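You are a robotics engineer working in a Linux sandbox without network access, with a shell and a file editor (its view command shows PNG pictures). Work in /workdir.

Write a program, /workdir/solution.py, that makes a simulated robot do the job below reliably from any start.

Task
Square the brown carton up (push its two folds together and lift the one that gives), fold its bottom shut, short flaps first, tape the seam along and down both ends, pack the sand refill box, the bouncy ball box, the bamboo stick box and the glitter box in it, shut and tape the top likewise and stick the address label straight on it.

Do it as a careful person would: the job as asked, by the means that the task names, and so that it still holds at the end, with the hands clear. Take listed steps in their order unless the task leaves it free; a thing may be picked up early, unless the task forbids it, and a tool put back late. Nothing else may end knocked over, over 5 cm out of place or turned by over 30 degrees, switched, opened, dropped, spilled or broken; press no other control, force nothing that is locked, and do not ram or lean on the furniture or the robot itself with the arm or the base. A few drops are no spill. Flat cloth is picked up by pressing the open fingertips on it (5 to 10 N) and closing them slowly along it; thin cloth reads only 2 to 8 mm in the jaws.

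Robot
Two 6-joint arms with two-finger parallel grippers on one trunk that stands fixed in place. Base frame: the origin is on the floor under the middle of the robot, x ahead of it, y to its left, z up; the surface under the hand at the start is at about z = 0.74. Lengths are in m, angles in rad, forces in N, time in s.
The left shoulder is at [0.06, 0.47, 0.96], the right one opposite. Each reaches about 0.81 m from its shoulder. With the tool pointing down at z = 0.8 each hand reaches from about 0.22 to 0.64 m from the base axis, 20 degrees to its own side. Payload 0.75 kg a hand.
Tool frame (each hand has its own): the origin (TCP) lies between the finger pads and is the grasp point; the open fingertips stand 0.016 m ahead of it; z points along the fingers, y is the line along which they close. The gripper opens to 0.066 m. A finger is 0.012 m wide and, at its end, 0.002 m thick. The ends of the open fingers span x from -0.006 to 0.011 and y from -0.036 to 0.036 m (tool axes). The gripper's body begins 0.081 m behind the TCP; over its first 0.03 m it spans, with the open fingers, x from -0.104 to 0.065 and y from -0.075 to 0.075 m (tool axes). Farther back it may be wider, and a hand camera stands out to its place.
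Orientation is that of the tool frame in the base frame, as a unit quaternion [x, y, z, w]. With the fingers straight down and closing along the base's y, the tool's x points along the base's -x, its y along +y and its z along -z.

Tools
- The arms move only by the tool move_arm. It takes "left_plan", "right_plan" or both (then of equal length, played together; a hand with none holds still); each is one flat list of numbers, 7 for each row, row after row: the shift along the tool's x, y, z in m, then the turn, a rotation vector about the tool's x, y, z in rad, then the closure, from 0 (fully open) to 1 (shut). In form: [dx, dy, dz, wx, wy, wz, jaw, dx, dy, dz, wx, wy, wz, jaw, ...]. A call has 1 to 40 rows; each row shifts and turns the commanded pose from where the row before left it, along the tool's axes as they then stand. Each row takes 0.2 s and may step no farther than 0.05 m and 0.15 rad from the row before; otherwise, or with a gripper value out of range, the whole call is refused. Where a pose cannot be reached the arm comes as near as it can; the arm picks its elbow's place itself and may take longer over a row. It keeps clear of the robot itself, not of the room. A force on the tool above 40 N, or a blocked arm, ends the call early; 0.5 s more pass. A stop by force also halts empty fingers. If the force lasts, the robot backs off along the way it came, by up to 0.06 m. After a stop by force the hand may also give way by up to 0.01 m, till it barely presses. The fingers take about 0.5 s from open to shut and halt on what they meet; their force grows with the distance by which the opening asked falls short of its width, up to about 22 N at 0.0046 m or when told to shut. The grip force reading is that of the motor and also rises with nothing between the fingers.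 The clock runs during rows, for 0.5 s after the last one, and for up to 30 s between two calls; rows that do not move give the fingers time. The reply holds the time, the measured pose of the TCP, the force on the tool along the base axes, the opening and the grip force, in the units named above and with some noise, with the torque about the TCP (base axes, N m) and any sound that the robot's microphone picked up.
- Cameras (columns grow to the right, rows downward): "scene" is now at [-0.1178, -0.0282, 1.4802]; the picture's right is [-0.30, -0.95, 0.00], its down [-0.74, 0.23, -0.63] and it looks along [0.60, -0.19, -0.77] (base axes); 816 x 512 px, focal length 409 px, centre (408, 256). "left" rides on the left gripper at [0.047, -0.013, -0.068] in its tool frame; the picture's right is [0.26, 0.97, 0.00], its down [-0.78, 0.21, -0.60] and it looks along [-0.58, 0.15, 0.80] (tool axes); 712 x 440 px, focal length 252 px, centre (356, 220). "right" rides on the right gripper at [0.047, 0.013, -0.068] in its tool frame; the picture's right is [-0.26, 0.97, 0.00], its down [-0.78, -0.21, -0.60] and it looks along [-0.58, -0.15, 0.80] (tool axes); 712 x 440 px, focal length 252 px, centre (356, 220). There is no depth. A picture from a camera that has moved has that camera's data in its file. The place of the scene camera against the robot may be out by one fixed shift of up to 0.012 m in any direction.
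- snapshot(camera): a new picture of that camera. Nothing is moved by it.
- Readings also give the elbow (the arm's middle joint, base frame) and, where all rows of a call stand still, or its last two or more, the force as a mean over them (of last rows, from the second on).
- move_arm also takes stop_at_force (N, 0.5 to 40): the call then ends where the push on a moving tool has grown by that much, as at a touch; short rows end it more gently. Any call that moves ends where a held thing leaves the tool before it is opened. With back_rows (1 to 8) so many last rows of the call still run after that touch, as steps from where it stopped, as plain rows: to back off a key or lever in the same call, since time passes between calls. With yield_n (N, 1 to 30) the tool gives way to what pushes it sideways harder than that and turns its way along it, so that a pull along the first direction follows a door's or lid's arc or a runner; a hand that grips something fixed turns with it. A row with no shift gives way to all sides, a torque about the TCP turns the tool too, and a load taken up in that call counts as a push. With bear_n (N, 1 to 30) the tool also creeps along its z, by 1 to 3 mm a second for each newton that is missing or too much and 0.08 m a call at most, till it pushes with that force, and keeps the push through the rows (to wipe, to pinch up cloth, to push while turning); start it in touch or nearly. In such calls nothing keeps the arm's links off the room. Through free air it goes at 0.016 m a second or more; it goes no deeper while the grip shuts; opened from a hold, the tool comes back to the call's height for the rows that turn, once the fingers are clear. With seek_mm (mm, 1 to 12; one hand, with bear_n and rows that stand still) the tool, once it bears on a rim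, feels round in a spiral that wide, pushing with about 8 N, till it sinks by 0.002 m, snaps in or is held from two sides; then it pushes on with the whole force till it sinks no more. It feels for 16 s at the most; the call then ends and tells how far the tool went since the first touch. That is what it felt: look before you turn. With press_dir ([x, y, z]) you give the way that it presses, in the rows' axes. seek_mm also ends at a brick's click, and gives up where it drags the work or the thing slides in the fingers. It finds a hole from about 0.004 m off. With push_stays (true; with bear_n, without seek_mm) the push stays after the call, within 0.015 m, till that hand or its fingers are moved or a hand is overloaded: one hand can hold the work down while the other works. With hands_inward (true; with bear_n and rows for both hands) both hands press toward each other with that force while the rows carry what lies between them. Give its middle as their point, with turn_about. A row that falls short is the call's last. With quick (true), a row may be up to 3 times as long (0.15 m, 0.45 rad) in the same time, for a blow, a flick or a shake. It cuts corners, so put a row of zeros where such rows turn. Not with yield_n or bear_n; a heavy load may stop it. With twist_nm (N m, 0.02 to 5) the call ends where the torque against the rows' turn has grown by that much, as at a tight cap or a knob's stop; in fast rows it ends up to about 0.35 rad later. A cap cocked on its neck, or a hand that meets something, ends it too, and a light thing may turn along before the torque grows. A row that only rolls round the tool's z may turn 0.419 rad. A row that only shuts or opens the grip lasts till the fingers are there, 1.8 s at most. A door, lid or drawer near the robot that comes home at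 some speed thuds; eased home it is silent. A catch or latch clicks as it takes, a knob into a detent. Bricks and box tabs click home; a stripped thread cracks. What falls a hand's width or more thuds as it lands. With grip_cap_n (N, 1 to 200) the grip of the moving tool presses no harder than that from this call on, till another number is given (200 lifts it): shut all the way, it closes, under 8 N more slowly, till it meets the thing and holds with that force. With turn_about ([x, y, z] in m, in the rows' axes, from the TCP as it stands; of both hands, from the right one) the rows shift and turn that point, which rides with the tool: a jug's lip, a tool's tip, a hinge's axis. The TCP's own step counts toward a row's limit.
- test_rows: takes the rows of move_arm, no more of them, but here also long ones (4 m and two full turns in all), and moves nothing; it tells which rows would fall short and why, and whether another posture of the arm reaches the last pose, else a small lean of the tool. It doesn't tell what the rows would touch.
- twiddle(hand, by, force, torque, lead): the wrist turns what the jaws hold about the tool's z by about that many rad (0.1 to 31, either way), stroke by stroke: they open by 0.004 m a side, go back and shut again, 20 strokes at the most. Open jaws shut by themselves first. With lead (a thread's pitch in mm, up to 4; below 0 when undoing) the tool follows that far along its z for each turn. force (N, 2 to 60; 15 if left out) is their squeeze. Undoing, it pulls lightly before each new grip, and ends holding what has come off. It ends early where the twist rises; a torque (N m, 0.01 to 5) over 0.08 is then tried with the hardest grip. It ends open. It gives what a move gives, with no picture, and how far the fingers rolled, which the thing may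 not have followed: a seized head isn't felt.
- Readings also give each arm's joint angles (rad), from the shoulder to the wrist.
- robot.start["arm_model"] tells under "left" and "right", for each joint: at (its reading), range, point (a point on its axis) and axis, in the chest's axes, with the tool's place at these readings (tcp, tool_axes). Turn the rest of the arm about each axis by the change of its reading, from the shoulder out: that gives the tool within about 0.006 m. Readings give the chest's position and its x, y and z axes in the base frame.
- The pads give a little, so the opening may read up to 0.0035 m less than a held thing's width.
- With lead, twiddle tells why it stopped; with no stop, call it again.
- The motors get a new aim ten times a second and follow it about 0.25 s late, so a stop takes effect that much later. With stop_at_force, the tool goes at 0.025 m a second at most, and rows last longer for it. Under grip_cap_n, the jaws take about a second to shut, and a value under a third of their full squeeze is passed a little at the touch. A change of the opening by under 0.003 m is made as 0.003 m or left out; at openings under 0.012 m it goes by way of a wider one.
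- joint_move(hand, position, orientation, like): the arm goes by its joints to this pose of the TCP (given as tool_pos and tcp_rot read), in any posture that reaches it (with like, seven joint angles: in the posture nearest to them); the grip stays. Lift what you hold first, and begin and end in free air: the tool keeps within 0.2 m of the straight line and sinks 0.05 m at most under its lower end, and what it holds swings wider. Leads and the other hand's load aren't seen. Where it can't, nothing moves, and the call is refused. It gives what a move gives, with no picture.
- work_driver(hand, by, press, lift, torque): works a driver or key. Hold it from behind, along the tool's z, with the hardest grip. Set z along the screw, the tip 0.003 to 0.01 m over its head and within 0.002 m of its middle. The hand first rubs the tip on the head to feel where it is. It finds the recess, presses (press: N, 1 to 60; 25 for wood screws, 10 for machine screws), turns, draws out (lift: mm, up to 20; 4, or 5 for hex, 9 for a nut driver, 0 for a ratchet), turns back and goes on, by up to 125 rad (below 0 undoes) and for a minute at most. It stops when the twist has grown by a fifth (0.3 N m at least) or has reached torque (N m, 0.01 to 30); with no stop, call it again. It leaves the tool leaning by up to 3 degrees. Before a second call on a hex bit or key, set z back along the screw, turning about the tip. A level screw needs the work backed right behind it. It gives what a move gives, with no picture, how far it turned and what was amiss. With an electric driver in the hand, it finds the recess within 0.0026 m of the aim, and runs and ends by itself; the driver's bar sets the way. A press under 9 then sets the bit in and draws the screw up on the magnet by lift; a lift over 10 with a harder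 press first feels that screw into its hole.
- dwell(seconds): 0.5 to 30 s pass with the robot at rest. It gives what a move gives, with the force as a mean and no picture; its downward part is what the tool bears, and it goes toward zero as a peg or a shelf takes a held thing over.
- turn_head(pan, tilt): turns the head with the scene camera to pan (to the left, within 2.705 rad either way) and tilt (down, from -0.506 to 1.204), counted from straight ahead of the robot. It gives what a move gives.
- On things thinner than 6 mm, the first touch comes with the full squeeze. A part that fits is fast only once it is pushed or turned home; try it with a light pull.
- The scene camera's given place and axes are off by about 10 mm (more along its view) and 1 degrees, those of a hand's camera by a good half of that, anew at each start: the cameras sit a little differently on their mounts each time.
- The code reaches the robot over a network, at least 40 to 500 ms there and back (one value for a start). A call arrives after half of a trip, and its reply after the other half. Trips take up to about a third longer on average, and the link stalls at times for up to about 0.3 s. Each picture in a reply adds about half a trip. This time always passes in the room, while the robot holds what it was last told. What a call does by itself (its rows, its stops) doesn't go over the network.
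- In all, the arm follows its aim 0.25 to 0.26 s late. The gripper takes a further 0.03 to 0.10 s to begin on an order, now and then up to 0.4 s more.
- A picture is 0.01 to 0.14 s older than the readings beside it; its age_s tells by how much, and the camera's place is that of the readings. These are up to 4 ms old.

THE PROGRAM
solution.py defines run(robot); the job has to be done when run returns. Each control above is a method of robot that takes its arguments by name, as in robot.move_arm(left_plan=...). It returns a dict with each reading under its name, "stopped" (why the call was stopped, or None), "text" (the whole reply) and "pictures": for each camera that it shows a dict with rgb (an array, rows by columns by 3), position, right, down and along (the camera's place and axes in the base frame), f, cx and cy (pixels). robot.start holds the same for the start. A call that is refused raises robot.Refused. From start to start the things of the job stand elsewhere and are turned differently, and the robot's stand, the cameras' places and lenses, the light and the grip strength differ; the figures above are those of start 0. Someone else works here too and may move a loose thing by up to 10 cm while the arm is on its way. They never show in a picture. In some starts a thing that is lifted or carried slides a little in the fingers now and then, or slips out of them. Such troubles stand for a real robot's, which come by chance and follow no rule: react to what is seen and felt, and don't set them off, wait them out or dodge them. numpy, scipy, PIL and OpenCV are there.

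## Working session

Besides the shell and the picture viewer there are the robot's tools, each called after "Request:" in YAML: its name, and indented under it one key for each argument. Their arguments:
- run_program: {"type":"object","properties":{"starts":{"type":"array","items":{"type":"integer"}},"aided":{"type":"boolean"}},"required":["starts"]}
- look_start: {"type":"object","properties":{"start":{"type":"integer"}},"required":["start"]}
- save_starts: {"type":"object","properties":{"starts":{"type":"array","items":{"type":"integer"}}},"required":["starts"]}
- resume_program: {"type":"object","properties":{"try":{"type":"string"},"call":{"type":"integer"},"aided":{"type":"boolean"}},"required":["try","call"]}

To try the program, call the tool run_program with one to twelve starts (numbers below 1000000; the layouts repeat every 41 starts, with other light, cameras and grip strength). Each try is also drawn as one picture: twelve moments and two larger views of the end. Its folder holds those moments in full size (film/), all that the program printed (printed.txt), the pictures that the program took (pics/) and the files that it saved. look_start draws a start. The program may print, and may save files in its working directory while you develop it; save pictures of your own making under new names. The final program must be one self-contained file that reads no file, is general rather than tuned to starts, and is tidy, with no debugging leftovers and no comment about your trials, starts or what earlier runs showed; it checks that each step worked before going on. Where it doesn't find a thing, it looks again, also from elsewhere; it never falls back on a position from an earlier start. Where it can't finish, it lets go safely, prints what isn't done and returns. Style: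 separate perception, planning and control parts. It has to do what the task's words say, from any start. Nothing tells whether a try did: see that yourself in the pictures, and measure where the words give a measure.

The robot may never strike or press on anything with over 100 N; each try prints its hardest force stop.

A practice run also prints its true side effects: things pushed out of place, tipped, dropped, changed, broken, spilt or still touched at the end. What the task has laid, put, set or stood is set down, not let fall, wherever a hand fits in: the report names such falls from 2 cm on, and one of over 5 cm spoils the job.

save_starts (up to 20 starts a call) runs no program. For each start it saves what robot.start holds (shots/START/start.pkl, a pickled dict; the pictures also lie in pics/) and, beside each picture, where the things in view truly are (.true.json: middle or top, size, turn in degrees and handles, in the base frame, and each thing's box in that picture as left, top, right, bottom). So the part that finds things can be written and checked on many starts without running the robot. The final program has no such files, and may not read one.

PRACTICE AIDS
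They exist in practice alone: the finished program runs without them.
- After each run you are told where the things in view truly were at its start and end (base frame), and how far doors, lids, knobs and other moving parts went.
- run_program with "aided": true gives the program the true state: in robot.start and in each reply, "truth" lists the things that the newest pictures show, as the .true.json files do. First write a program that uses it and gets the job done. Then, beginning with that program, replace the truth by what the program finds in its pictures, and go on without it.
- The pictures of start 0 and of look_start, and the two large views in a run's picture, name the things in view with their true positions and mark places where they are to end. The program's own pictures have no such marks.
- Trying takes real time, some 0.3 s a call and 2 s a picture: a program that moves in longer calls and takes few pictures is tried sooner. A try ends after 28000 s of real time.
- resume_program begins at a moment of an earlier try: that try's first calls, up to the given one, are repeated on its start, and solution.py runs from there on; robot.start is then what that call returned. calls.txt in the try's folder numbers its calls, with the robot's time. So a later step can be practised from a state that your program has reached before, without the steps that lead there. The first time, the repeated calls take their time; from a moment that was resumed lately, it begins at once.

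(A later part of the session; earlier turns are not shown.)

```bash
cd /workdir; cat src/job.py
```

```text
# --------------------------------------------------------------- the job

def near(A, B, distance=0.02, angle=0.2):
    d, a = gap(A, B)
    return d < distance and a < angle


class Job:
    def __init__(self, robot):
        self.rig, self.room = Rig(robot), Room()
        self.eyes, self.troubles = Eyes(robot, self.rig, self.room), (Trouble, robot.Refused)
        self.gun_home, self.gun_away, self.gun_grip, self.floors = None, False, None, {1: 0.0, -1: 0.0}

    def steps(self):
        def shutting(end):
            return [(f"fold the {end}'s short flaps", self.fold_short_flaps), (f"fold the {end}'s long flaps", self.fold_long_flaps),
                    (f"tape the {end}", self.tape), ("put the tape gun back", self.return_gun)]

        return [("look round", self.look_round), ("make room", self.park_boxes), ("square the carton up", self.square_up),
                ("stand the carton up", self.stand_up), *shutting("bottom"), ("turn the carton over", self.turn_over),
                ("spread the top flaps", self.spread_flaps), ("pack the boxes", self.pack), *shutting("top"),
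                ("stick the label on", self.label), ("take the hands away", self.stand_back)]

    def attempt(self, step):
        """Do a step, afresh if it goes wrong. Returns why it could not be done, or None."""
        failure = None
        for _ in range(4):
            try:
                return step()
            except self.troubles as why:
                failure = why
            self.let_go()
        return failure

    def let_go(self):
        """Put the gun back, free the hands and look at the things anew."""
        rig = self.rig
        with suppress(*self.troubles):
            if self.gun_grip is not None:
                self.put_gun_back()
        for hand in HANDS:
            with suppress(*self.troubles):
                if rig.arms[hand].load is None:
                    rig.grip(**{hand: max(rig.opening(hand), 0.03)})
                    rig.go(**{hand: lifted(backed(rig.aim(hand), 0.04), 0.02)}, shift=0.015)
        with suppress(*self.troubles):
            self.stand_back()
            self.eyes.everything()

    # moving up to the work

    def stand_back(self):
        self.rig.travel(self.room.blocks(), **{hand: aside(self.rig.arms[hand].aim) for hand in HANDS})

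    def reach(self, touching, stay=False, **options):
        """Go to the best of each hand's options; a hand without any stands back, unless it is to stay."""
        rest = {} if stay else {hand: aside(self.rig.arms[hand].aim) for hand in HANDS if hand not in options}
        return self.rig.begin(self.room.blocks(), self.room.blocks(*touching), options, rest)

    def reach_carton(self, options_for, touching=("carton",)):
        """Bring the hands before the carton as it is now. Returns the carton and the keys of the chosen options."""
        for _ in range(4):
            planned = self.room.carton
            keys = self.reach(touching, **options_for(planned))
            carton = self.eyes.carton()
            if near(carton.frame, planned.frame):
                return carton, keys
        raise Trouble("the carton does not keep its place")

    def reach_runs(self, runs_for, touching=("carton",)):
        def options_for(carton):
            return {hand: [(None, run)] for hand, run in zip(HANDS, runs_for(carton)) if run}
        return self.reach_carton(options_for, touching)[0]

    def look_round(self):
        self.eyes.survey(self.stand_back)

    # the boxes

    def move_box(self, name, hands, grips_of, spots, touching=(), rise=0.08):
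        """Carry a box to one of the spots and set it down; True if it was held all the way."""
        rig, room = self.rig, self.room
        for _ in range(5):
            box = room.boxes[name]
            merit, hand, grip, held, spot = plan_transfer(box, hands, list(grips_of(box)), spots,
                                                          room.blocks(name, "table"), room.blocks(name, *touching))
            if merit <= 0.1:
                self.nudge_box(name, list(grips_of(box)), spots)
                continue
            rig.set_jaw(hand, JAW_SPAN)
            self.reach((name, "table"), **{hand: [(None, [lifted(box.frame @ grip, 0.06), box.frame @ grip])]})
            seen = self.eyes.box(name)
            if near(seen.frame, box.frame):
                break
        else:
            raise Trouble(f"the {name} does not keep its place")
        taken = seen.frame @ grip
        rig.go(**{hand: lifted(taken, 0.026)})
        rig.settle(hand)
        rig.go(**{hand: taken}, shift=0.015)
        rig.grip(**{hand: 0})
        rig.go(**{hand: lifted(taken, 0.06)})

        def holding():
            return abs(rig.opening(hand) - box.size[1]) < 0.008

        put = lifted(spot, box.size[2] / 2) @ held
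        try:
            if holding():
                del room.boxes[name]
                rig.arms[hand].load = balls_in_hand(held, box_balls(box))
                self.reach(touching, stay=True, **{hand: [(None, [lifted(put, rise), put])]})
                rig.go(**{hand: lifted(put, 0.015)})
                rig.settle(hand)
        except Trouble:
            if holding():
                raise
        finally:
            room.boxes[name] = box
        carried = holding()
        if carried:
            rig.go(**{hand: lifted(put, 0.001)}, shift=0.007)
            room.boxes[name] = Box(put @ inv(held), box.size)
            rig.grip(**{hand: box.size[1] + 0.012})
            rig.go(**{hand: lifted(put, rise)})
        rig.arms[hand].load = None
        return carried

    def nudge_box(self, name, grips, spots):
        """Slide a box with the fingertips to where it can be gripped."""
        rig, room, box = self.rig, self.room, self.room.boxes[name]
        shifts = sorted((vec(x, y, 0) for x, y in product((-0.03, -0.06, -0.09, 0), (0, 0.04, -0.04, 0.08, -0.08))), key=np.linalg.norm)
        merit, shift = best_place(partial(nudge_merit, room, name, grips, spots), shifts[1:], 0.6)
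        if merit <= 0.1:
            raise Trouble(f"the {name} is out of reach")
        options = list(nudge_runs(box, shift))
        hand = max(HANDS, key=lambda h: choose(h, options, room.blocks(name))[0])
        rig.set_jaw(hand, 0)
        run = self.reach((name,), **{hand: options})[hand]
        if near(self.eyes.box(name).frame, box.frame, 0.008):
            rig.go(**{hand: backed(run[0], 0.008)})
            rig.settle(hand)
            rig.press(hand, run[:1] * 2 + run, vec(0, 0, TIP), -6 * EZ)
            rig.go(**{hand: [lifted(run[-1], 0.012), lifted(run[-1], 0.06)]})
            room.boxes[name] = Box(shifted(box.frame, shift), box.size)
            self.eyes.box(name)

    def park_boxes(self):
        """Set the boxes on the robot's stand, out of the carton's way."""
        room, grips_of = self.room, partial(box_grips, leans=(0, 15, -15, 30, -30), rolls=(0, 14, -14))
        for _ in range(10):
            waiting = [name for name, box in room.boxes.items() if box.frame[2, 3] < STAND]
            if not waiting:
                return
            free = sorted(PARKING, key=lambda spot: any(gap(spot, box.frame)[0] < 0.07 for box in room.boxes.values()))
            spots = [free[0], free[0] @ level(0, 0, 0, np.pi)]
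            name = max(waiting, key=lambda n: plan_transfer(room.boxes[n], HANDS, list(grips_of(room.boxes[n])), spots,
                                                            room.blocks(n, "table"), room.blocks(n))[0])
            if not self.move_box(name, HANDS, grips_of, spots, rise=0.05):
                self.stand_back()
                self.eyes.box(name)
        raise Trouble("the boxes cannot be held")

    def pack(self):
        room, floors = self.room, self.floors
        for name, end in [stack for stack in STACKS if stack[0] in room.boxes]:
            for _ in range(4):
                spot = room.carton.frame @ level(end * 0.046, 0, 2 * BOARD - HIGH + floors[end], np.pi * (end < 0))
                grips_of = lambda box: box_grips(box, leans=(-14,))
                if self.move_box(name, ("right",), grips_of, [spot], ("carton", "table", *BOX_SIZES), rise=0.16 - floors[end]):
                    break
                self.stand_back()
                self.eyes.box(name)
            else:
                raise Trouble(f"the {name} cannot be held")
            box = room.boxes.pop(name)
            floors[end] += box.size[2]
            self.eyes.shows(name, box)
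            self.eyes.carton()

    # squaring up

    def place_flat(self):
        """Slide the flat carton to where both hands can get at its folds."""
        rig, room = self.rig, self.room
        merit_of = partial(squeeze_merit, room)
        if merit_of(room.carton.ground()) >= 0.35:
            return
        best, goal = best_place(merit_of, places_round(SQUEEZING_PLACE, TABLE, (0.02, 0.025, 8)), 0.65)
        for _ in range(7):
            start = room.carton.ground()
            if merit_of(start) >= min(0.35, best - 0.15):
                return
            way, blocks = [start] + through(drag_way(room, start, goal), 0.02, 0.08), room.blocks("carton", "table")
            parts = [(hand, list(drag_runs(way[:max(2, int(share * len(way)))]))) for share in (1, 0.6, 0.3) for hand in HANDS[::-1]]
            hand, options = best_place(lambda part: choose(*part, blocks)[0], parts, 0.4)[1]
            rig.set_jaw(hand, JAW_SPAN)
            run = self.reach(("carton", "table"), **{hand: options})[hand]
            if not near(self.eyes.carton().ground(), start):
                continue
            rig.go(**{hand: lifted(run[0], 0.008)})
            rig.press(hand, run[:1] * 2 + run, vec(0, 0, TIP), -9 * EZ)
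            rig.go(**{hand: [lifted(run[-1], 0.012), lifted(run[-1], 0.07)]})
            room.carton = Carton.lying_on(run[-1] @ inv(run[0]) @ start, room.carton.skew)
            self.eyes.carton()

    def squeeze(self, higher):
        """Push the folds together and lift the right one. Returns how much higher to push if it has to be done again."""
        rig = self.rig
        rig.set_jaw("left", JAW_SPAN)
        rig.set_jaw("right", JAW_SPAN)
        ground = self.reach_runs(lambda c: squeeze_runs(c.ground()), ("carton", "table")).ground()
        left, right = partial(poke, ground, "left"), partial(poke, ground, "right")

        def tips():
            return [apply(inv(ground) @ rig.pose(hand), (-0.006, 0, TIP)) for hand in HANDS]

        rig.go(left=left(0.11, 0.012), right=right(-0.254, 0.016))
        rig.settle(*HANDS)
        rig.go(left=left(0.11, -0.0045), right=right(-0.254, 0), shift=0.006)
        low, high = tips()[0][2] - 0.0055, tips()[1][2] + 0.005 + higher
        rig.go(left=left(0.11, low), right=right(-0.254, high))
        rig.settle("right", within=0.001)
        for k in range(7):
            y = -0.212 + 0.006 * k
            rig.go(left=left(0.102 - 0.002 * k, low), right=right(y, high), shift=0.008)
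            if max(np.linalg.norm(rig.force(hand)) for hand in HANDS) > 27:
                break
        began = tips()[1][1]

        def rising(skew, share):
            return right(began + 2 * WIDE * (1 - np.cos(rad(skew))) + share * (y - began),
                         high + 2 * WIDE * np.sin(rad(skew)) - 0.005)

        rig.go(right=[rising(*k) for k in ((4, 1), (8, 1), (14, 0.95), (22, 0.85), (30, 0.7))], shift=0.004)
        stop = tips()[0][1]
        try:
            correction = -0.0015 * (self.eyes.carton(skews=(2, 18, 32, 46), least=0.6).skew < rad(15))
        except Trouble:
            correction = 0.002  # both layers have come up together
            rig.go(right=[rising(22, 0.5), rising(8, 0.2), rising(2, 0), right(-0.26, 0.01)], shift=0.008)
        if correction:
            rig.go(left=left(stop + 0.02, 0.04), right=right(-0.26, 0.08))
            self.eyes.carton(skews=(2, 18, 32, 46))
            return correction
        ground = ground @ pose((0, stop - WALL, 0))
        for skew in (48, 60, 70, 78):
            rig.go(left=poke(ground, "left", WALL - 0.004, low - 0.001, 17 + 0.46 * (skew - 30)),
                   right=bend(ground, skew, -0.009), shift=0.012)
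        rig.go(right=[bend(ground, 60, 0.005), bend(ground, 45, 0.02)])
        rig.go(left=poke(ground, "left", WALL + 0.025, 0.03, 35))
        self.eyes.carton(skews=(2, 18, 32, 46))
        return 0.0

    def bend_over(self, seconds):
        """Bend the carton beyond square, so that it springs back to square."""
        rig = self.rig
        rig.set_jaw("left", JAW_SPAN)
        rig.set_jaw("right", ASTRIDE)
        carton, keys = self.reach_carton(lambda c: bending_options(c.ground(), deg(c.skew)), ("carton", "table"))
        ground, first = carton.ground(), deg(carton.skew)
        stop, astride = partial(stop_at_fold, ground), partial(straddle, ground, keys["right"])

        def swing(skews, *pushes):
            """Take the fold through the skews while pushing along the end wall."""
            forces = [push * ground[:3, :3] @ rot_x(-rad(skew)) @ EY
                      for skew, push in zip(skews, np.interp(skews, np.sort(skews[[0, -1]]), pushes))]
            rig.press("right", [astride(skew) for skew in skews], vec(0, 0, TIP), forces)

        rig.go(left=stop(0, 0.012), right=backed(astride(first), 0.012))
        rig.settle(*HANDS)
        rig.go(left=stop(-0.001, -0.001), right=astride(first), shift=0.006)
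        swing(np.linspace(first, 60, 8), 4, 9)
        swing(np.linspace(60, 93, 8), 9, 10)
        rig.go(left=[stop(0.02, 0.015), stop(0.05, 0.03), stop(0.13, 0.07)])
        swing(np.linspace(93, OVER_BENT, 10), 10, 7)
        rig.wait(seconds)
        swing(np.linspace(OVER_BENT, 88, 10), 0, 5)
        rig.go(right=backed(astride(84), 0.04), shift=0.012)
        self.room.carton = Carton.lying_on(ground, rad(88))
        self.eyes.carton(skews=(40, 72, 88, 104))

    def square_up(self):
        higher = 0.0
        for _ in range(5):
            if self.room.carton.skew > rad(12):
                break
            self.place_flat()
            higher += self.squeeze(higher)
            higher = higher if abs(higher) < 0.0042 else -0.4 * higher
        for seconds in (18, 15, 30):
            if not rad(12) < self.room.carton.skew < rad(81):
                break
            self.bend_over(seconds)
        if self.room.carton.skew < rad(74):
            raise Trouble("the carton does not come square")

    # carrying the carton

    def carry(self, clamps_for):
        rig = self.rig
        rig.set_jaw("left", JAW_SPAN)
        rig.set_jaw("right", JAW_SPAN)
        planned = {}

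        def options_for(carton):
            planned.update(clamps_for(carton))
            return planned

        carton, keys = self.reach_carton(options_for, ("carton", "table"))
        fresh = clamps_for(carton)
        left, right = (fresh[h][[key for key, _ in planned[h]].index(keys[h])][0] for h in HANDS)
        rig.go(left=left.before[1], right=right.before[1])
< truncated lines 316-372 >
...spans=(0.012, 0.02, 6))
            rig.set_jaw("left", 0.04)
            rig.set_jaw("right", 0)
            carton = self.reach_runs(lambda c: spreading_runs(c.rim(), c.flaps[0, 3]))
            far, own, first = partial(spread_far, carton.rim()), partial(spread_near, carton.rim()), carton.flaps[0, 3]
            rig.go(left=backed(far(first), 0.05), right=own(30))
            rig.settle(*HANDS)
            rig.go(left=far(first), right=own(12), shift=0.015)
            rig.grip(left=0)
            shares = np.linspace(0, 1, 8)
            rig.go(left=[far(first - s * (53 + first)) for s in shares], right=[own(5 - 62 * s) for s in shares], shift=0.008)
            rig.wait(seconds)
            rig.go(left=[far(-42), far(-25), far(-25)], right=[lifted(own(a), -0.003) for a in (-42, -20, 35)], shift=0.015)
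            rig.grip(left=0.03)
            rig.go(left=backed(far(-25), 0.07), right=lifted(own(35), 0.06))
            self.room.carton = self.room.carton.with_flaps(long=-22)
            if self.eyes.carton(flaps=LONG_FLAPS).flaps[0, LONG_FLAPS].max() < -13:
                return
        raise Trouble("the long flaps do not stay spread")

    def fold_short_flaps(self):
        rig = self.rig
        self.set_for(shutting_merit, SHUTTING_PLACE)
        rig.set_jaw("left", JAW_SPAN)
        rig.set_jaw("right", JAW_SPAN)
        angles = np.linspace(0, 145 if self.room.carton.frame[2, 3] > ON_BOTTOM + 0.03 else 128, 13)
        for _ in range(3):
            rim = self.reach_runs(lambda c: [[push_short(c.rim(), h, a) for a in (-28, *angles[::3])] for h in HANDS]).rim()
            rig.go(**{h: push_short(rim, h, -15) for h in HANDS})
            rig.settle(*HANDS)
            rig.go(**{h: [push_short(rim, h, a) for a in angles] for h in HANDS}, shift=0.008)
            rig.wait(5)
            rig.go(**{h: [push_short(rim, h, a) for a in (110, 85, 60)] + [lifted(push_short(rim, h, 20), 0.04)] for h in HANDS})
            self.room.carton = self.room.carton.with_flaps(short=70)
            if self.eyes.carton(flaps=SHORT_FLAPS).flaps[0, SHORT_FLAPS].min() > 55:
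                return
        raise Trouble("the short flaps do not stay down")

    def fold_long_flaps(self):
        rig = self.rig
        self.set_for(folding_merit, SHUTTING_PLACE, 0.15)
        rig.set_jaw("left", JAW_SPAN)
        rig.set_jaw("right", JAW_SPAN)

        def options(carton):
            rim, (_, near_angle, _, far_angle) = carton.rim(), carton.flaps[0]
            far, clear = partial(pinch_far, rim), press_short(rim, 35, -0.05)
            return {"left": [(None, [backed(clear, 0.07), clear, press_short(rim, 106), far(far_angle), far(25), far(68),
                                     backed(far(50), 0.06)])],
                    "right": [(yaw, [lifted(hold_shorts(rim, yaw, 50), 0.055), hold_shorts(rim, yaw, 104),
                                     push_near(rim, yaw, near_angle - 25), push_near(rim, yaw, 102)])
                              for yaw in (-6, 6, -15, 15, -25, 25)]}

        carton, keys = self.reach_carton(options)
        rim, (_, near_angle, _, far_angle) = carton.rim(), carton.flaps[0]
        far, own, hold = partial(pinch_far, rim), partial(push_near, rim, keys["right"]), partial(hold_shorts, rim, keys["right"])
        rig.go(left=press_short(rim, 35, -0.05), right=hold(45))
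        rig.settle(*HANDS)
        rig.go(left=[press_short(rim, 60, -0.044), press_short(rim, 85), press_short(rim, 106)], shift=0.008)
        rig.go(right=[hold(a) for a in (60, 75, 90, 104)], shift=0.008)
        rig.go(left=[press_short(rim, 70), far(far_angle)], shift=0.012)
        rig.grip(left=0)
        rig.go(left=[far(a) for a in np.linspace(far_angle, 40, 6)], shift=0.008)
        above, outside = lifted(hold(104), 0.11), own(near_angle - 25)
        rig.go(right=above)
        rig.set_jaw("right", 0)
        rig.go(left=[far(55), far(68), far(68)], right=[lifted(own(near_angle - 25, -0.01), 0.055), lifted(outside, 0.012), outside])
        rig.go(right=[own(a) for a in np.linspace(near_angle, 66, 6)], shift=0.008)
        rig.go(left=[far(58), far(50), far(50)], right=[own(76), own(90), own(102)], shift=0.008)
        rig.wait(3)
        rig.grip(left=0.034)
        rig.go(left=backed(far(46), 0.06))
        rig.go(right=[own(70), own(40), lifted(own(10), 0.02)], shift=0.02)
        self.room.carton = carton.with_flaps(short=84, long=42)
        if self.eyes.carton(flaps=LONG_FLAPS).flaps[0, LONG_FLAPS].min() < 25:
            raise Trouble("the long flaps do not stay down")

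    # taping

    def holds_gun(self):
        return 0.012 < self.rig.opening("right") < 0.034

    def take_gun(self):
        rig, room = self.rig, self.room
        rig.set_jaw("right", JAW_SPAN)
        for _ in range(4):
            planned = room.gun
            kind = self.reach(("gun", "table"), right=gun_options(planned, GUN_GRIP))["right"]
            if near(self.eyes.gun(), planned, angle=0.05):
                break
        else:
            raise Trouble("the tape gun does not keep its place")
        grip, *lifting = (frame @ GUN_GRIP for frame in gun_lifting(room.gun, *kind))
        rig.go(right=over_gun(grip, 0.032))
        rig.settle("right")
        rig.go(right=grip, shift=0.015)
        rig.settle("right")
        rig.grip(right=0)
        if not self.holds_gun():
            raise Trouble("the tape gun is not in the fingers")
        if self.gun_home is None or not (self.gun_away or near(room.gun, self.gun_home, 0.03, 0.35)):
            self.gun_home = room.gun
        self.gun_away = True
        room.gun, self.gun_grip, rig.arms["right"].load = None, GUN_GRIP, balls_in_hand(GUN_GRIP, GUN_BALLS)
        rig.go(right=lifting)

    def put_gun_back(self):
        """Lay the gun where it was taken from; if it has slipped from the fingers, find it."""
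        rig, room = self.rig, self.room
        try:
            if self.holds_gun():
                options = [(run, run[::-1]) for grip in (self.gun_grip, GUN_GRIP) for _, run in gun_options(self.gun_home, grip)]
                away, *lowering = self.reach(("table",), stay=True, right=options)["right"]
                rig.go(right=lowering[-2::-1], shift=0.015)
        except Trouble:
            if self.holds_gun():
                raise
        laid = self.holds_gun()
        room.gun, self.gun_grip, rig.arms["right"].load = self.gun_home, None, None
        if laid:
            rig.grip(right=0.05)
            rig.go(right=away)
        else:
            self.stand_back()
        self.gun_away = not near(self.eyes.gun(), self.gun_home, 0.03, 0.35)

    def return_gun(self):
        for _ in range(3):
            if not self.gun_away:
                return
            if self.gun_grip is None:
                self.take_gun()
            self.put_gun_back()
        if self.gun_away:
            raise Trouble("the tape gun is not back in its place")

    def tape(self):
        rig = self.rig
        self.set_for(taping_merit, TAPING_PLACE, 0.3, spans=(0.012, 0.02, 3), enough=0.7)
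        self.take_gun()
        rig.set_jaw("left", JAW_SPAN)
        rim = self.reach_runs(lambda c: (holding_run(c.rim()), taping_run(c.rim(), GUN_GRIP)), ("carton", "table")).rim()
        self.gun_grip = self.eyes.grip_on_gun(GUN_GRIP)
        if not self.holds_gun() or follow("right", through(taping_run(rim, self.gun_grip)), rig.arms["right"].aim) is None:
            raise Trouble("the tape gun has slipped in the fingers")
        above, touching, down = holding_run(rim)
        rig.go(left=above)
        rig.settle("left")
        rig.go(left=touching, shift=0.01)
        rig.set_jaw("left", 0.05)
        rig.go(left=down, shift=0.006)
        gun = Taping(rig, rim, self.gun_grip)
        gun.up_first_wall()
        gun.onto_top()
        gun.bear(0)
        rig.go(left=hold_longs(rim, 0.05, 0.12))
        rig.set_jaw("left", 0)
        self.room.carton = self.room.carton.with_flaps(90, 90)
        self.reach(("carton",), stay=True, left=[(None, [hold_beside_seam(rim, 0.04), hold_beside_seam(rim, 0)])])
        rig.go(left=hold_beside_seam(rim, 0.003), shift=0.01)
        gun.along_top()
        gun.down_last_wall()
        gun.tear_off()
        gun.bear(0)
        rig.go(left=hold_beside_seam(rim, 0.08))
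        if self.eyes.carton(flaps=LONG_FLAPS).flaps[0, LONG_FLAPS].min() < 62 or not gun.whole:
            raise Trouble("the tape does not hold in one strip")

    # the label

    def label(self):
        rig, room = self.rig, self.room
        self.set_for(labelling_merit, LABELLING_PLACE, 0.35, spans=(0.02, 0.02, 10))
        rig.set_jaw("left", 0.03)
        rig.set_jaw("right", 0.054)
        yaw, pitch, flip = self.reach(("feeder",), left=peeling_options(room, room.carton.rim()))["left"]
        run = peeling_run(self.eyes.feeder(), yaw, pitch, flip)
        rig.go(left=run[1])
        rig.settle("left")
        rig.go(left=run[2], shift=0.007)
        rig.grip(left=0)
        rig.go(left=run[3:], shift=0.012)
        rig.arms["left"].load = np.array([[0, 0, 0.06, 0.04], [0, -0.03 * flip, 0.09, 0.04]])
        rim = self.reach_runs(lambda c: (laying_run(c.rim(), yaw, flip), [dab(c.rim(), -0.09, 0.06), dab(c.rim(), -0.03, 0)])).rim()
        rig.arms["left"].load = None
        run = laying_run(rim, yaw, flip)
        rig.go(left=run[0])
        rig.settle(*HANDS)
        rig.go(left=run[1:], shift=0.006)
        rig.go(right=[dab(rim, -0.03, 0.02), dab(rim, -0.03, -0.004)], shift=0.012)
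        rig.grip(left=0.013)
        rig.go(left=[shifted(run[-1], rim[:3, :3] @ (0.025, 0, 0.002)), backed(run[-1], 0.1)], shift=0.01)
        rig.go(right=[dab(rim, x, z) for x in (-0.03, -0.005, 0.02, 0.04, 0.058, -0.042) for z in (0.012, -0.006, -0.006, 0.012)], shift=0.02)
        rig.go(right=dab(rim, -0.05, 0.07))
        self.stand_back()
        if self.eyes.label_on(self.eyes.carton().rim()) is None:
            raise Trouble("the label is not on the carton")


class Taping:
    """Rolls the held gun over the seam while the left hand holds the carton down.

    Places are the roller's x and z in the rim frame, and the gun's pitch.
    """

    def __init__(self, rig, rim, grip):
        self.rig, self.rim, self.grip = rig, rim, grip
        self.roller = apply(inv(grip), ROLLER)
        self.key, self.trim, self.shift = vec(*TAPE_KEYS[0], 0, 0), vec(0, 0, 0.007), 0.0
        self.brace, self.bearing, self.whole = None, 0.0, True
        self.end = TAPE_DOWN if rim[2, 3] > ON_FLAPS else SECOND_TAPE_DOWN
        rig.listen()

    def where(self):
        return apply(inv(self.rim) @ self.rig.pose("right"), self.roller) - self.shift * EX

    def holding(self, down, against=0.0):
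        return pushing("left", self.brace, (0, 0, TIP), self.rim[:3, :3] @ (-0.7 * against, 0, -down))

    def bear(self, force):
        """Have the left hand bear down with another force."""
        if self.bearing == 0:
            self.brace = self.rig.arms["left"].aim
        self.rig.play(left=[self.holding(f) for f in np.linspace(self.bearing, force, 5)[1:]], persist=True)
        self.bearing = force

    def roll(self, *keys, step=0.006):
        """Move through keys (x, z, pitch, force along x, force along z); returns how often tape was heard to unroll."""
        rig, keys, run = self.rig, [self.key] + [vec(*key) for key in keys], []
        for a, b in zip(keys, keys[1:]):
            n = int(max(1, np.ceil(np.abs((b - a) / (step, step, 5, 2.5, 2.5)).max())))
            run += [a + (b - a) * (i + 1) / n for i in range(n)]
        self.key, rim = keys[-1], self.rim @ pose(self.trim + self.shift * EX)
        way, R = rig.solve("right", [gun_at(rim, *key[:3]) @ self.grip for key in run]), rim[:3, :3]
        rig.play(right=[pushing("right", q, self.roller, R @ (key[3], 0, key[4])) for q, key in zip(way, run)],
                 left=[self.holding(self.bearing, key[3]) for key in run], persist=True)
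        x, z, _, force_x, force_z = self.key
        free = vec(force_x == 0, 1, force_z == 0)
        self.trim = np.clip(self.trim - 0.6 * free * (self.where() - (x, 0, z)), -0.018, 0.018)
        heard = rig.listen()
        self.whole &= "snap" not in heard or x > ON_WALL or (x > 0 and z < -0.03)
        return heard.count("rip")

    def up_first_wall(self):
        self.bear(19)
        self.roll((-0.15, -0.033, CLIMB, 0, 0), step=0.012)
        rips = 0
        for push in (9.5, 12, 15):
            self.roll((-0.126, TAPE_FROM, CLIMB, 0, 0), step=0.012)
            rips += sum(self.roll((-ON_WALL, z, CLIMB, push, 0), step=0.005) for z in (TAPE_FROM, -0.029, -0.016, -0.002))
            self.roll((-ON_WALL, -0.002, CLIMB, 3, 0))
            self.shift += np.clip(self.where()[0] + ON_WALL - 0.002, -0.008, 0.008)
            if rips >= 2:
                return
        if not rips:
            raise Trouble("the tape does not stick")

    def onto_top(self):
        self.roll((-ON_WALL, 0.002, -55, 5, 0), (-ON_WALL, 0.008, -40, 4, 0), (-0.109, 0.019, -18, 1, 0), (-0.1, ON_TOP + 0.005, -10, 0, 0))
        for x in (-0.092, -0.08, -0.066):
            self.roll((x, ON_TOP + 0.005, -3, 0, 0))
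            if self.where()[0] > -0.1:
                self.roll((x + 0.003, ON_TOP, 0, 1, -3), (x + 0.006, ON_TOP, 1, 1, -7.5), (-0.045, ON_TOP, 2, 0, -7.5))
                if self.where()[2] > ON_TOP - 0.01:
                    return
            self.roll((self.where()[0] - 0.003, 0.032, -3, 0, 0))
        raise Trouble("the tape gun does not get onto the top")

    def along_top(self):
        self.bear(8)
        for x, pitch in ((0.0, 8), (0.048, 15), (0.092, 23)):
            behind = self.key
            for push in (8, 10.5):
                if self.roll((x, ON_TOP, pitch, 0, -push), step=0.008) or push > 10:
                    break
                self.roll((behind[0], ON_TOP, behind[2], 0, -3), (behind[0], ON_TOP, behind[2], 0, -10.5), step=0.01)

    def down_last_wall(self):
        self.bear(15)
        self.roll((0.103, ON_TOP, 38, 0, -2), (0.116, 0.014, 53, 0, 0), (0.126, 0.004, 62, 0, 0), (0.126, -0.004, 62, 0, 0))
        rips = 0
        for push in (9, 12):
            self.roll((ON_WALL, -0.004, 62, -push, 0))
            rips += sum(self.roll((ON_WALL, z, 62, -push, 0), step=0.005) for z in (-0.017, -0.03, self.end))
            if rips >= 2:
                return
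            self.roll((ON_WALL, self.end, 62, -2, 0), (ON_WALL, -0.004, 62, -2, 0), step=0.01)
        self.whole &= rips > 0

    def tear_off(self):
        self.roll((0.13, self.key[1], 45, 0, 0), (0.14, self.key[1], 32, 0, 0), (0.16, 0, 30, 0, 0), (0.17, 0.08, 30, 0, 0), step=0.012)


def run(robot):
    job = Job(robot)
    todo = job.steps()
    for i, (name, step) in enumerate(todo):
        failure = job.attempt(step)
        if failure:
            print(f"Stopped, because {failure}. Not done: {', '.join(name for name, _ in todo[i:])}.")
            return
    print("The carton is packed, taped and labelled.")
```

```bash
cd /workdir; cat src/ctl.py; sed -n 440,487p src/ways.py; sed -n 1,40p src/ways.py
```

```text
# ----------------------------------------------------------------- control

ROW_SHIFT, ROW_TURN, ROWS_PER_CALL = 0.048, 0.145, 40


def read_pose(reading, hand):
    return pose(reading[hand + "_tool_pos"], Rotation.from_quat(reading[hand + "_tcp_rot"]).as_matrix())


class Arm:
    """One arm: its calibration, and the lead that its commands need to make up for joint friction."""

    def __init__(self, hand, reading):
        self.hand = hand
        self.offset = np.zeros(6)
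        self.command = read_pose(reading, hand)
        self.aim = joints_of(reading, hand)
        self.side = np.zeros(6)
        self.bias = np.zeros(6)
        self.load = None
        self.jaw = 0.0 if reading[hand + "_opening"] > 0.06 else 1.0

    def lag(self, q, side):
        """Reading minus command of each joint when it has last moved to the given side."""
        T, elbow, wrist, _ = chain(self.hand, q)
        out = rot_z(q[0])[:, 0]
        moment = 9.81 * out @ (0.775 * elbow + 1.125 * wrist + 0.07 * T[:3, 2] - 1.9 * SHOULDER[self.hand])
        rising = vec(-3.5, -18 + 1.2 * moment, -10, -1, 0, -4)
        falling = vec(2.5, 4.3 * moment - 1, 4.5, 7, 9, 3.5)
        return 0.0005 * ((1 + side) * rising + (1 - side) * falling) + self.bias

    def lead(self, q):
        """The pose to command so that the joints truly come to q."""
        self.side = np.clip(self.side + (q - self.aim) / 0.002, -1, 1)
        self.aim = q
        return forward(self.hand, q - self.offset - self.lag(q, self.side))


class Rig:
    """Both arms, moved by true poses in the base frame."""

    def __init__(self, robot):
        self.robot = robot
        self.reading = robot.start if "left_tool_pos" in robot.start else robot.dwell(seconds=0.5)
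        self.arms = {h: Arm(h, self.reading) for h in HANDS}
        self.sounds = ""

    def joints(self, hand):
        return joints_of(self.reading, hand) + self.arms[hand].offset

    def pose(self, hand):
        """Where the tool truly is."""
        q = joints_of(self.reading, hand)
        return read_pose(self.reading, hand) @ inv(forward(hand, q)) @ forward(hand, self.joints(hand))

    def aim(self, hand):
        """Where the tool was last sent."""
        return forward(hand, self.arms[hand].aim)

    def force(self, hand):
        return np.array(self.reading[hand + "_force"])

    def opening(self, hand):
        return self.reading[hand + "_opening"]

    def listen(self):
        """What was heard since this was last asked."""
        heard, self.sounds = self.sounds, ""
        return heard

    def wait(self, seconds):
        self.reading = self.robot.dwell(seconds=seconds)

    def set_offset(self, hand, offset):
        arm = self.arms[hand]
        arm.aim, arm.offset = arm.aim + offset - arm.offset, np.array(offset)

    def solve(self, hand, poses):
        """Joint angles along a run of poses."""
        q, out = self.arms[hand].aim, []
        for T in poses:
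            q = inverse(hand, T, q, margin=0.0)
            if q is None:
                raise Trouble(f"the {hand} hand cannot reach {np.round(T[:3, 3], 2)}")
            out.append(q)
        return out

    def sweep(self, hand, *goals):
        """Joint angles along straight lines in joint space through the goals."""
        q, out = self.arms[hand].aim, []
        for goal in goals:
            if np.abs(goal - q).max() < 1e-4 and out:
                continue
            fine = [forward(hand, q + (goal - q) * s) for s in np.linspace(0, 1, 13)]
            widest = np.max([gap(A, B) for A, B in zip(fine, fine[1:])], axis=0) * 12
            n = int(np.ceil(max(widest[0] / 0.042, widest[1] / 0.135, np.abs(goal - q).max() / 0.2, 1)))
            out += [q + (goal - q) * (i + 1) / n for i in range(n)]
            q = goal
        return out

    def play(self, left=None, right=None, persist=False):
        """Run joint paths, both together. Returns why the run was stopped, or None.

        A run goes on where bare fingers have only slid off something; with `persist` also after a stop by force.
        """
        paths = {h: list(p) for h, p in zip(HANDS, (left, right)) if p is not None}
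        n = max(map(len, paths.values()))
        last, rows = {h: self.arms[h].command for h in paths}, []
        for i in range(n):
            goal = {h: self.arms[h].lead(p[min(i, len(p) - 1)]) for h, p in paths.items()}
            parts = max(len(steps(last[h], goal[h], ROW_SHIFT, ROW_TURN)) for h in paths)
            rows += [{h: blend(last[h], goal[h], (k + 1) / parts) for h in paths} for k in range(parts)]
            last = goal
        for _ in range(3):
            stopped, rows = self._run(rows)
            bare = stopped and "left the tool" in stopped and all(self.arms[h].load is None for h in paths)
            if not (bare or persist and stopped and "force" in stopped):
                break
            parts = max(len(steps(self.arms[h].command, rows[0][h], 0.012, 0.06)) for h in paths)
            rows = [{h: blend(self.arms[h].command, rows[0][h], (k + 1) / parts) for h in paths} for k in range(parts)] + rows[1:]
        if not stopped:
            for hand, path in paths.items():
                self.arms[hand].aim = path[-1]
        return stopped

    def _run(self, rows):
        """Why the rows were stopped, if they were, and those that are left."""
        for i in range(0, len(rows), ROWS_PER_CALL):
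            stopped = self._call(rows[i:i + ROWS_PER_CALL])
            if stopped:
                row = re.search(r"row (\d+)", stopped)
                return stopped, rows[min(i + (int(row[1]) - 1 if row else 0), len(rows) - 1):]
        return None, []

    def _call(self, rows):
        plans, moved = {}, list(rows[0])
        for hand in moved:
            arm, plan = self.arms[hand], []
            for row in rows:
                step = inv(arm.command) @ row[hand]
                plan += [*step[:3, 3], *turn_of(step[:3, :3]), arm.jaw]
                arm.command = row[hand]
            plans[hand + "_plan"] = [float(v) for v in plan]
        self.reading = self.robot.move_arm(**plans)
        self.sounds += "".join(line for line in self.reading["text"].splitlines() if "heard" in line)
        stopped = self.reading["stopped"]
        behind = np.max([gap(read_pose(self.reading, h), self.arms[h].command) for h in moved], axis=0)
        if not stopped and (behind[0] > 0.07 or behind[1] > 0.25):
            stopped = "the arm fell short"
        if stopped:
            self._recover(moved)
        return stopped

    def _recover(self, moved):
        """A stop leaves the commands of both arms unknown: send the moved hands to where they are, and the other to its aim."""
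        aims = {hand: self.joints(hand) if hand in moved else self.arms[hand].aim for hand in HANDS}
        for hand, arm in self.arms.items():
            arm.command, arm.aim, arm.side = read_pose(self.reading, hand), self.joints(hand), np.zeros(6)
            with suppress(Trouble):
                self.jump(hand, aims[hand])

    def go(self, left=None, right=None, shift=0.03, angle=0.12, persist=False):
        """Move in straight lines to a pose, or through a list of poses; both hands keep in step."""
        runs = {h: [self.aim(h)] + (T if isinstance(T, list) else [T]) for h, T in zip(HANDS, (left, right)) if T is not None}
        poses = {h: [] for h in runs}
        for i in range(1, min(map(len, runs.values()))):
            n = max(len(steps(run[i - 1], run[i], shift, angle)) for run in runs.values())
            for h, run in runs.items():
                poses[h] += [blend(run[i - 1], run[i], (k + 1) / n) for k in range(n)]
        return self.play(**{h: self.solve(h, run) for h, run in poses.items()}, persist=persist)

    def travel(self, blocks, left=None, right=None):
        """Take the arms to the given joint angles by ways that keep clear of the obstacles and of each other."""
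        now, failure = {h: self.arms[h].aim for h in HANDS}, None
        goals = {h: q for h, q in zip(HANDS, (left, right)) if q is not None and np.abs(q - now[h]).max() > 1e-3}
        for order in (list(goals), list(goals)[::-1]):
            stand, ways = dict(now), {}
            try:
                for hand in order:
                    other = HANDS[hand == "left"]
                    ways[hand] = free_way(hand, now[hand], goals[hand], blocks,
                                          arm_balls(other, stand[other], self.arms[other].load), self.arms[hand].load)
                    stand[hand] = goals[hand]
                break
            except Trouble as why:
                ways, failure = None, why
        if ways is None:
            raise failure
        if len(ways) == 2 and all(now[h][4] * goals[h][4] > 0 for h in HANDS):
            paths = {h: self.sweep(h, *ways[h][1:]) for h in HANDS}
            together = [[arm_balls(h, paths[h][min(i, len(paths[h]) - 1)], self.arms[h].load) for h in HANDS]
                        for i in range(max(map(len, paths.values())))]
            if min(separation(*pair) for pair in together) > min(0.03, separation(*together[-1]) - 0.005):
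                return self._unhindered(self.play(**paths))
        for hand, corners in ways.items():
            if corners[0][4] * corners[-1][4] < 0:
                self._unhindered(self.play(**{hand: self.sweep(hand, *corners[1:3])}))
                self.jump(hand, corners[3])
                corners = corners[3:]
            self._unhindered(self.play(**{hand: self.sweep(hand, *corners[1:])}))

    @staticmethod
    def _unhindered(stopped):
        if stopped:
            raise Trouble("an arm was stopped on its way")

    def begin(self, blocks, work_blocks, options, goals):
        """Choose each hand's best option (key, poses), travel to its first pose and return the keys.

        `goals` holds joint angles for a hand that has no options.
        """
        keys, goals = {}, dict(goals)
        for hand, own in options.items():
            merit, keys[hand], goals[hand] = choose(hand, own, work_blocks, self.arms[hand].aim)
            if merit <= -0.25:
                raise Trouble(f"the {hand} hand cannot get at its work")
        self.travel(blocks, **goals)
        return keys

    def press(self, hand, poses, point, force):
        """Follow a close run of poses while a point of the tool pushes with a force, or with one for each pose."""
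        forces = np.broadcast_to(force, (len(poses), 3))
        return self.play(**{hand: [pushing(hand, q, point, f) for q, f in zip(self.solve(hand, poses), forces)]})

    def jump(self, hand, q):
        """Let the robot take the arm by its joints to q, also into another posture."""
        arm = self.arms[hand]
        before, T = (arm.aim, arm.side), arm.lead(q)
        like = np.insert((q - arm.offset) * JOINT_SIGN[hand], 2, 0.0)
        try:
            self.reading = self.robot.joint_move(hand=hand, position=T[:3, 3].tolist(), like=like.tolist(),
                                                 orientation=Rotation.from_matrix(T[:3, :3]).as_quat().tolist())
        except self.robot.Refused as why:
            arm.aim, arm.side = before
            raise Trouble(f"the {hand} arm cannot change its posture: {why}")
        arm.command = read_pose(self.reading, hand) if self.reading["stopped"] else T

    def settle(self, *hands, within=0.0015, tries=2):
        """In free air, bring the hands onto their aims and learn what the joints lag."""
        for _ in range(tries):
            paths = {}
            for hand in hands:
                arm, q = self.arms[hand], self.joints(hand)
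                if np.dot(gap(self.pose(hand), self.aim(hand)), (1, 0.05)) > within:
                    miss = arm.aim - q
                    arm.bias = np.clip(arm.bias - 0.7 * miss * (np.abs(arm.side) > 0.9), -0.012, 0.012)
                    arm.side = np.where(np.abs(miss) > 0.0015, np.sign(miss), arm.side)
                    paths[hand] = [arm.aim]
            if not paths:
                return
            self.play(**paths)

    def grip(self, left=None, right=None):
        """Set the fingers' opening in m and wait for them."""
        paths = {}
        for hand, width in zip(HANDS, (left, right)):
            if width is not None:
                self.set_jaw(hand, width)
                paths[hand] = [self.arms[hand].aim] * 2
        return self.play(**paths)

    def set_jaw(self, hand, width):
        """Set the fingers' opening in m for the next move."""
        self.arms[hand].jaw = float(np.clip(1 - width / JAW_SPAN, 0, 1))
def spreading_merit(room, place):
    return standing_merit(room, place, list(zip(HANDS, spreading_runs(lifted(place, HIGH)))))


def packing_merit(room, place):
    merit = spreading_merit(room, place)
    if merit > 0:
        for hand, options in turning_over(room.carton, place).items():
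            merit = min(merit, choose(hand, options, room.blocks("carton"))[0])
    return merit


def pinching(yaw, pitch, flip):
    """Axes of a tool that points along x, but for its yaw and its pitch, with one finger over the other."""
    return rot_z(rad(yaw)) @ axes((np.cos(rad(pitch)), 0, -np.sin(rad(pitch))), flip * EZ)


def peeling_run(feeder, yaw, pitch, flip):
    """From before the label's overhanging end, onto it, and away with it."""
    keys = ((-0.035, 0.012), (-0.015, 0), (0.013, 0), (-0.02, 0.015), (-0.07, 0.05), (-0.09, 0.11))
    return [feeder @ at((x - LABEL_HALF[0], 0, z), pinching(yaw, pitch, flip)) for x, z in keys]


def laying_run(rim, yaw, flip):
    """The hand that lays the label along the seam, its free end first."""
    keys = ((0.03, 0.12, 15), (0.03, 0.07, 15), (0.042, 0.04, 22), (0.05, 0.02, 30), (0.053, 0.009, 35))
    return [rim @ at((x, 0, z), pinching(180 + yaw, pitch, flip)) for x, z, pitch in keys]


LABEL_PINCHES = list(product((0, -20, 20, -40, -55), (25, 32), (1, -1)))


def peeling_options(room, rim):
    blocks = room.blocks("carton")
    return [(kind, peeling_run(room.feeder, *kind)) for kind in LABEL_PINCHES
            if best_merit("left", laying_run(rim, kind[0], kind[2]), blocks) > 0.25]


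def labelling_merit(room, place):
    merit = standing_merit(room, place, [("right", [dab(lifted(place, HIGH), x, 0) for x in (-0.09, 0.06)])])
    if merit > 0:
        blocks = np.vstack([room.blocks("carton", "feeder"), [Carton(place, flaps=np.full((2, 4), 90)).block()]])
        merit = min(merit, choose("left", peeling_options(room, lifted(place, HIGH)), blocks)[0])
    return merit


def dab(rim, x, z):
    return rim @ at((x, 0, z), leaning(-EX, 25, EX))


# ------------------------------------------------ planning: poses of the hands

PARKING = [level(x, y, STAND, 0) for x, y in product((-0.017, 0.081), (-0.055, 0.035))]
STACKS = [(SAND, 1), (BALL, -1), (BAMBOO, 1), (GLITTER, -1)]
WALL = LONG + BOARD
OVER_BENT, ASTRIDE = 133, 0.03
SQUEEZING_PLACE, SHUTTING_PLACE = level(0.385, -0.08, TABLE, 0), level(0.375, -0.115, TABLE, rad(126))
PACKING_PLACE, LABELLING_PLACE = level(0.38, -0.085, TABLE, rad(105)), level(0.37, -0.16, TABLE, rad(125))
TAPING_PLACE = level(0.37, -0.125, TABLE, rad(128))
EDGE_ENDS = [np.arange(8) ^ bit for bit in (1, 2, 4)]


def aside(q):
    """A posture out of the way and out of the picture, with the wrist much as it is at q."""
    return vec(0, -0.45, 2.15, q[3], np.sign(q[4]) * np.clip(abs(q[4]), 0.5, 1.3), q[5])


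def at(p, R, point=(0, 0, TIP)):
    """The tool pose that puts a point of the tool, by default between the fingertips, at p."""
    return pose(np.asarray(p, float) - R @ point, R)


def leaning(toward, tilt, camera):
    """Axes of a tool that points down but for a lean, with its camera facing a given way."""
    z = -EZ * np.cos(rad(tilt)) - unit(toward) * np.sin(rad(tilt))
    return axes(z, cross(z, camera))


def lifted(T, by):
    return shifted(T, by * EZ)


def backed(T, by):
    return T @ pose((0, 0, -by))


def best_merit(hand, poses, blocks):
    return max((merit for merit, _ in rate(hand, poses, blocks)), default=-1.0)
```

```bash
cd /workdir; cat runs/076_start1/log.txt | cut -c1-260 | tail -70; ls runs/076_start1 runs/076_start1/pics | head -100
```

```text
## 0 look round: t0 call 0 pics 0 real 0
survey sllllllrrrrrrs [13 -3 2 -46 -16 -5 1 1 -5 3 4 2 -2 -4 3 7 -6 40 5 -4 8 -5 -4 -2 3 5 2 3 3 -13] [252 675 357] at[462 -24 746] yaw-164 up0.00 th2 fl[0 0 0 0]
  err [2 -1 -0]-0.1 [2 1 0]-0.7 [1 -3 0]0.4 [3 -2 0]-0.9 [2 -3 0]-0.8 [3 -2 0]0.4 [3 -2 0]-0.4
## 1 label: t60 call 30 pics 14 real 61
wall 04:36:05
place 0.3809217150294317 [112 -30 780] 55.0
  t69.3 l[521 213 826]e[-1 1 -1]F[-7 6 4]o30 r[453 -447 1088]e[-3 -1 -5]F[-6 -0 -1]o54 [([0.611, 0.226, 0.815], -83.0, 0, [0.076, 0.114, 0.0])]
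t69 sl 0.1s sup0.90 label moved [2 0 0]-0.0 err [3 -3 0]0.4
  t71.2 l[542 216 816]e[-1 2 1]F[-8 6 5]o30 r[453 -447 1088]e[-3 -1 -5]F[-6 -1 -1]o54 [([0.611, 0.226, 0.815], -83.0, 0, [0.076, 0.114, 0.0])]
  t72.7 l[544 214 815]e[1 -0 -0]F[-7 8 5]o30 r[453 -446 1088]e[-2 -1 -5]F[-4 0 -2]o54 [([0.611, 0.226, 0.815], -83.0, 0, [0.076, 0.114, 0.0])]
  t74.9 l[571 218 813]e[0 0 -2]F[-10 6 4]o30 r[453 -446 1088]e[-2 -1 -5]F[-4 -1 -1]o54 [([0.611, 0.226, 0.815], -83.0, 0, [0.076, 0.114, 0.0])]
  t76.7 l[571 218 815]e[0 -0 -0]F[-14 8 9]o6 r[453 -446 1088]e[-2 -1 -5]F[-4 1 1]o54 [([0.611, 0.226, 0.816], -83.0, 0, [0.076, 0.114, 0.0])]
  t81.1 l[467 205 919]e[-1 -0 -6]F[4 -3 -6]o0 r[453 -446 1088]e[-2 -1 -5]F[-4 1 -0]o54 [([0.496, 0.211, 0.887], -83.0, 45, [0.076, 0.114, 0.0])]
  t91.5 l[128 -6 945]e[-1 -1 -6]F[1 -2 4]o0 r[453 -446 1088]e[-2 -1 -5]F[-3 0 -0]o54 [([0.103, -0.034, 0.924], 144.0, 30, [0.076, 0.114, 0.0])]
  t97.2 l[128 -5 944]e[-1 -0 -7]F[-0 0 3]o0 r[61 -105 891]e[0 -1 0]F[0 -0 5]o54 [([0.103, -0.033, 0.922], 144.0, 32, [0.076, 0.114, 0.0])]
  t98.6 l[128 -5 943]e[-1 -0 -8]F[-0 -0 3]o0 r[61 -105 890]e[0 -1 -1]F[-0 -0 4]o54 [([0.103, -0.033, 0.921], 144.0, 32, [0.076, 0.114, 0.0])]
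  t100.0 l[131 -6 947]e[1 -0 -3]F[5 -10 -7]o0 r[62 -102 891]e[1 1 0]F[-2 -0 -6]o54 [([0.106, -0.034, 0.927], 145.0, 30, [0.076, 0.114, 0.0])]
  t101.6 l[131 -6 951]e[2 -0 0]F[-2 1 -7]o0 r[62 -102 892]e[1 2 1]F[1 4 -7]o54 [([0.106, -0.034, 0.93], 145.0, 31, [0.076, 0.114, 0.0])]
  t107.0 l[144 11 847]e[2 -3 7]F[-2 2 -2]o0 r[60 -101 893]e[-0 2 2]F[1 4 -6]o54 [([0.116, -0.022, 0.844], 144.0, 0, [0.076, 0.114, 0.0])]
   t110.1 ["right hand out of reach, approached as far as the arm can: row 9 (row 9: the arm would meet the robot's body; short by 0.012 m and 0.0 rad)"]
  t110.1 l[145 10 847]e[2 -3 7]F[1 -2 -3]o0 r[98 -54 840]e[3 1 13]F[-1 0 5]o54 [([0.116, -0.022, 0.844], 144.0, 1, [0.076, 0.114, 0.0])]
  t111.7 l[145 10 847]e[3 -3 7]F[-0 -2 -4]o13 r[98 -54 840]e[3 0 13]F[-2 -0 5]o54 [([0.118, -0.021, 0.841], 144.0, 8, [0.076, 0.114, 0.0])]
  t115.1 l[190 81 898]e[1 0 1]F[4 -7 -7]o13 r[98 -55 839]e[3 -0 12]F[0 -1 3]o54 [([0.168, 0.058, 0.867], 145.0, 38, [0.076, 0.114, 0.0])]
  t122.6 l[190 82 899]e[1 2 1]F[4 -5 -5]o13 r[89 -64 857]e[1 -0 14]F[2 0 -8]o54 [([0.168, 0.059, 0.867], 145.0, 38, [0.076, 0.114, 0.0])]
  t124.1 l[190 82 899]e[1 2 2]F[3 -5 -6]o13 r[84 -70 913]e[0 1 12]F[0 2 -7]o54 [([0.168, 0.059, 0.867], 145.0, 38, [0.076, 0.114, 0.0])]
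  t129.0 l[383 298 1143]e[-3 1 -1]F[8 -2 2]o13 r[427 -527 1076]e[0 1 6]F[10 2 2]o54 [([0.408, 0.273, 1.116], -165.0, 51, [0.076, 0.114, 0.0])]
t129 s label on False true [418 -69 284]50.0 tilt 51
!! TROUBLE t129 label the label is not on the carton ['label:2380']
runs/076_start1:
calls.txt
film
film.png
log.txt
looks.pkl
pics
printed.txt
solution.py
states.pkl

runs/076_start1/pics:
000_left.json
000_left.png
000_right.json
000_right.png
000_scene.json
000_scene.png
003_scene.json
003_scene.png
005_left.json
005_left.png
008_left.json
008_left.png
010_left.json
010_left.png
013_left.json
013_left.png
015_left.json
015_left.png
018_left.json
018_left.png
022_right.json
022_right.png
024_right.json
024_right.png
027_right.json
027_right.png
030_right.json
030_right.png
032_right.json
032_right.png
035_right.json
035_right.png
037_scene.json
037_scene.png
040_scene.json
040_scene.png
041_left.json
041_left.png
042_scene.json
042_scene.png
043_left.json
043_left.png
045_scene.json
045_scene.png
046_left.json
046_left.png
048_scene.json
048_scene.png
049_left.json
049_left.png
051_scene.json
051_scene.png
052_left.json
052_left.png
054_scene.json
054_scene.png
055_left.json
055_left.png
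057_scene.json
057_scene.png
058_left.json
058_left.png
062_scene.json
062_scene.png
063_left.json
063_left.png
066_scene.json
066_scene.png
067_left.json
067_left.png
069_scene.json
069_scene.png
070_left.json
070_left.png
072_scene.json
072_scene.png
073_left.json
073_left.png
075_scene.json
075_scene.png
076_left.json
076_left.png
078_scene.json
078_scene.png
079_left.json
079_left.png
081_scene.json
081_scene.png
--
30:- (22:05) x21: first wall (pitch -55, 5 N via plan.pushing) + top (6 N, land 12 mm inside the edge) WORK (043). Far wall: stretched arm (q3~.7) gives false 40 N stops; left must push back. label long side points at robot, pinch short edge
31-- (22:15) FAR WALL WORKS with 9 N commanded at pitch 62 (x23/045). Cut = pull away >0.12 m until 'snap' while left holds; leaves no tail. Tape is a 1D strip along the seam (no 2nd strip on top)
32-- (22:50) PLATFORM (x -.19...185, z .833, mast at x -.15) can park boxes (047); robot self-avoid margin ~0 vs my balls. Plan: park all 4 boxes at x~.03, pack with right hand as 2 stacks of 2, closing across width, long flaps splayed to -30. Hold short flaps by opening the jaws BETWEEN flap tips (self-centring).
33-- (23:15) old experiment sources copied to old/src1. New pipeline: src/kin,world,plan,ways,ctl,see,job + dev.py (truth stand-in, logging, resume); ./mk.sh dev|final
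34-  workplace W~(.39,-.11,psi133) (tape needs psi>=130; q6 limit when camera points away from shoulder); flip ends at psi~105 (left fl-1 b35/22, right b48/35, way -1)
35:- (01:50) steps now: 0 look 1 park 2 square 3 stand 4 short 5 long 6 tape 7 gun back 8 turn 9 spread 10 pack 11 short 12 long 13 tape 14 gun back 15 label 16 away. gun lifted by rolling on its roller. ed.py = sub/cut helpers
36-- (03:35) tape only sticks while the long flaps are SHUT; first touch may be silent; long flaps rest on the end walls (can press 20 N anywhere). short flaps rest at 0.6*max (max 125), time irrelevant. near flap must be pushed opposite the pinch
```

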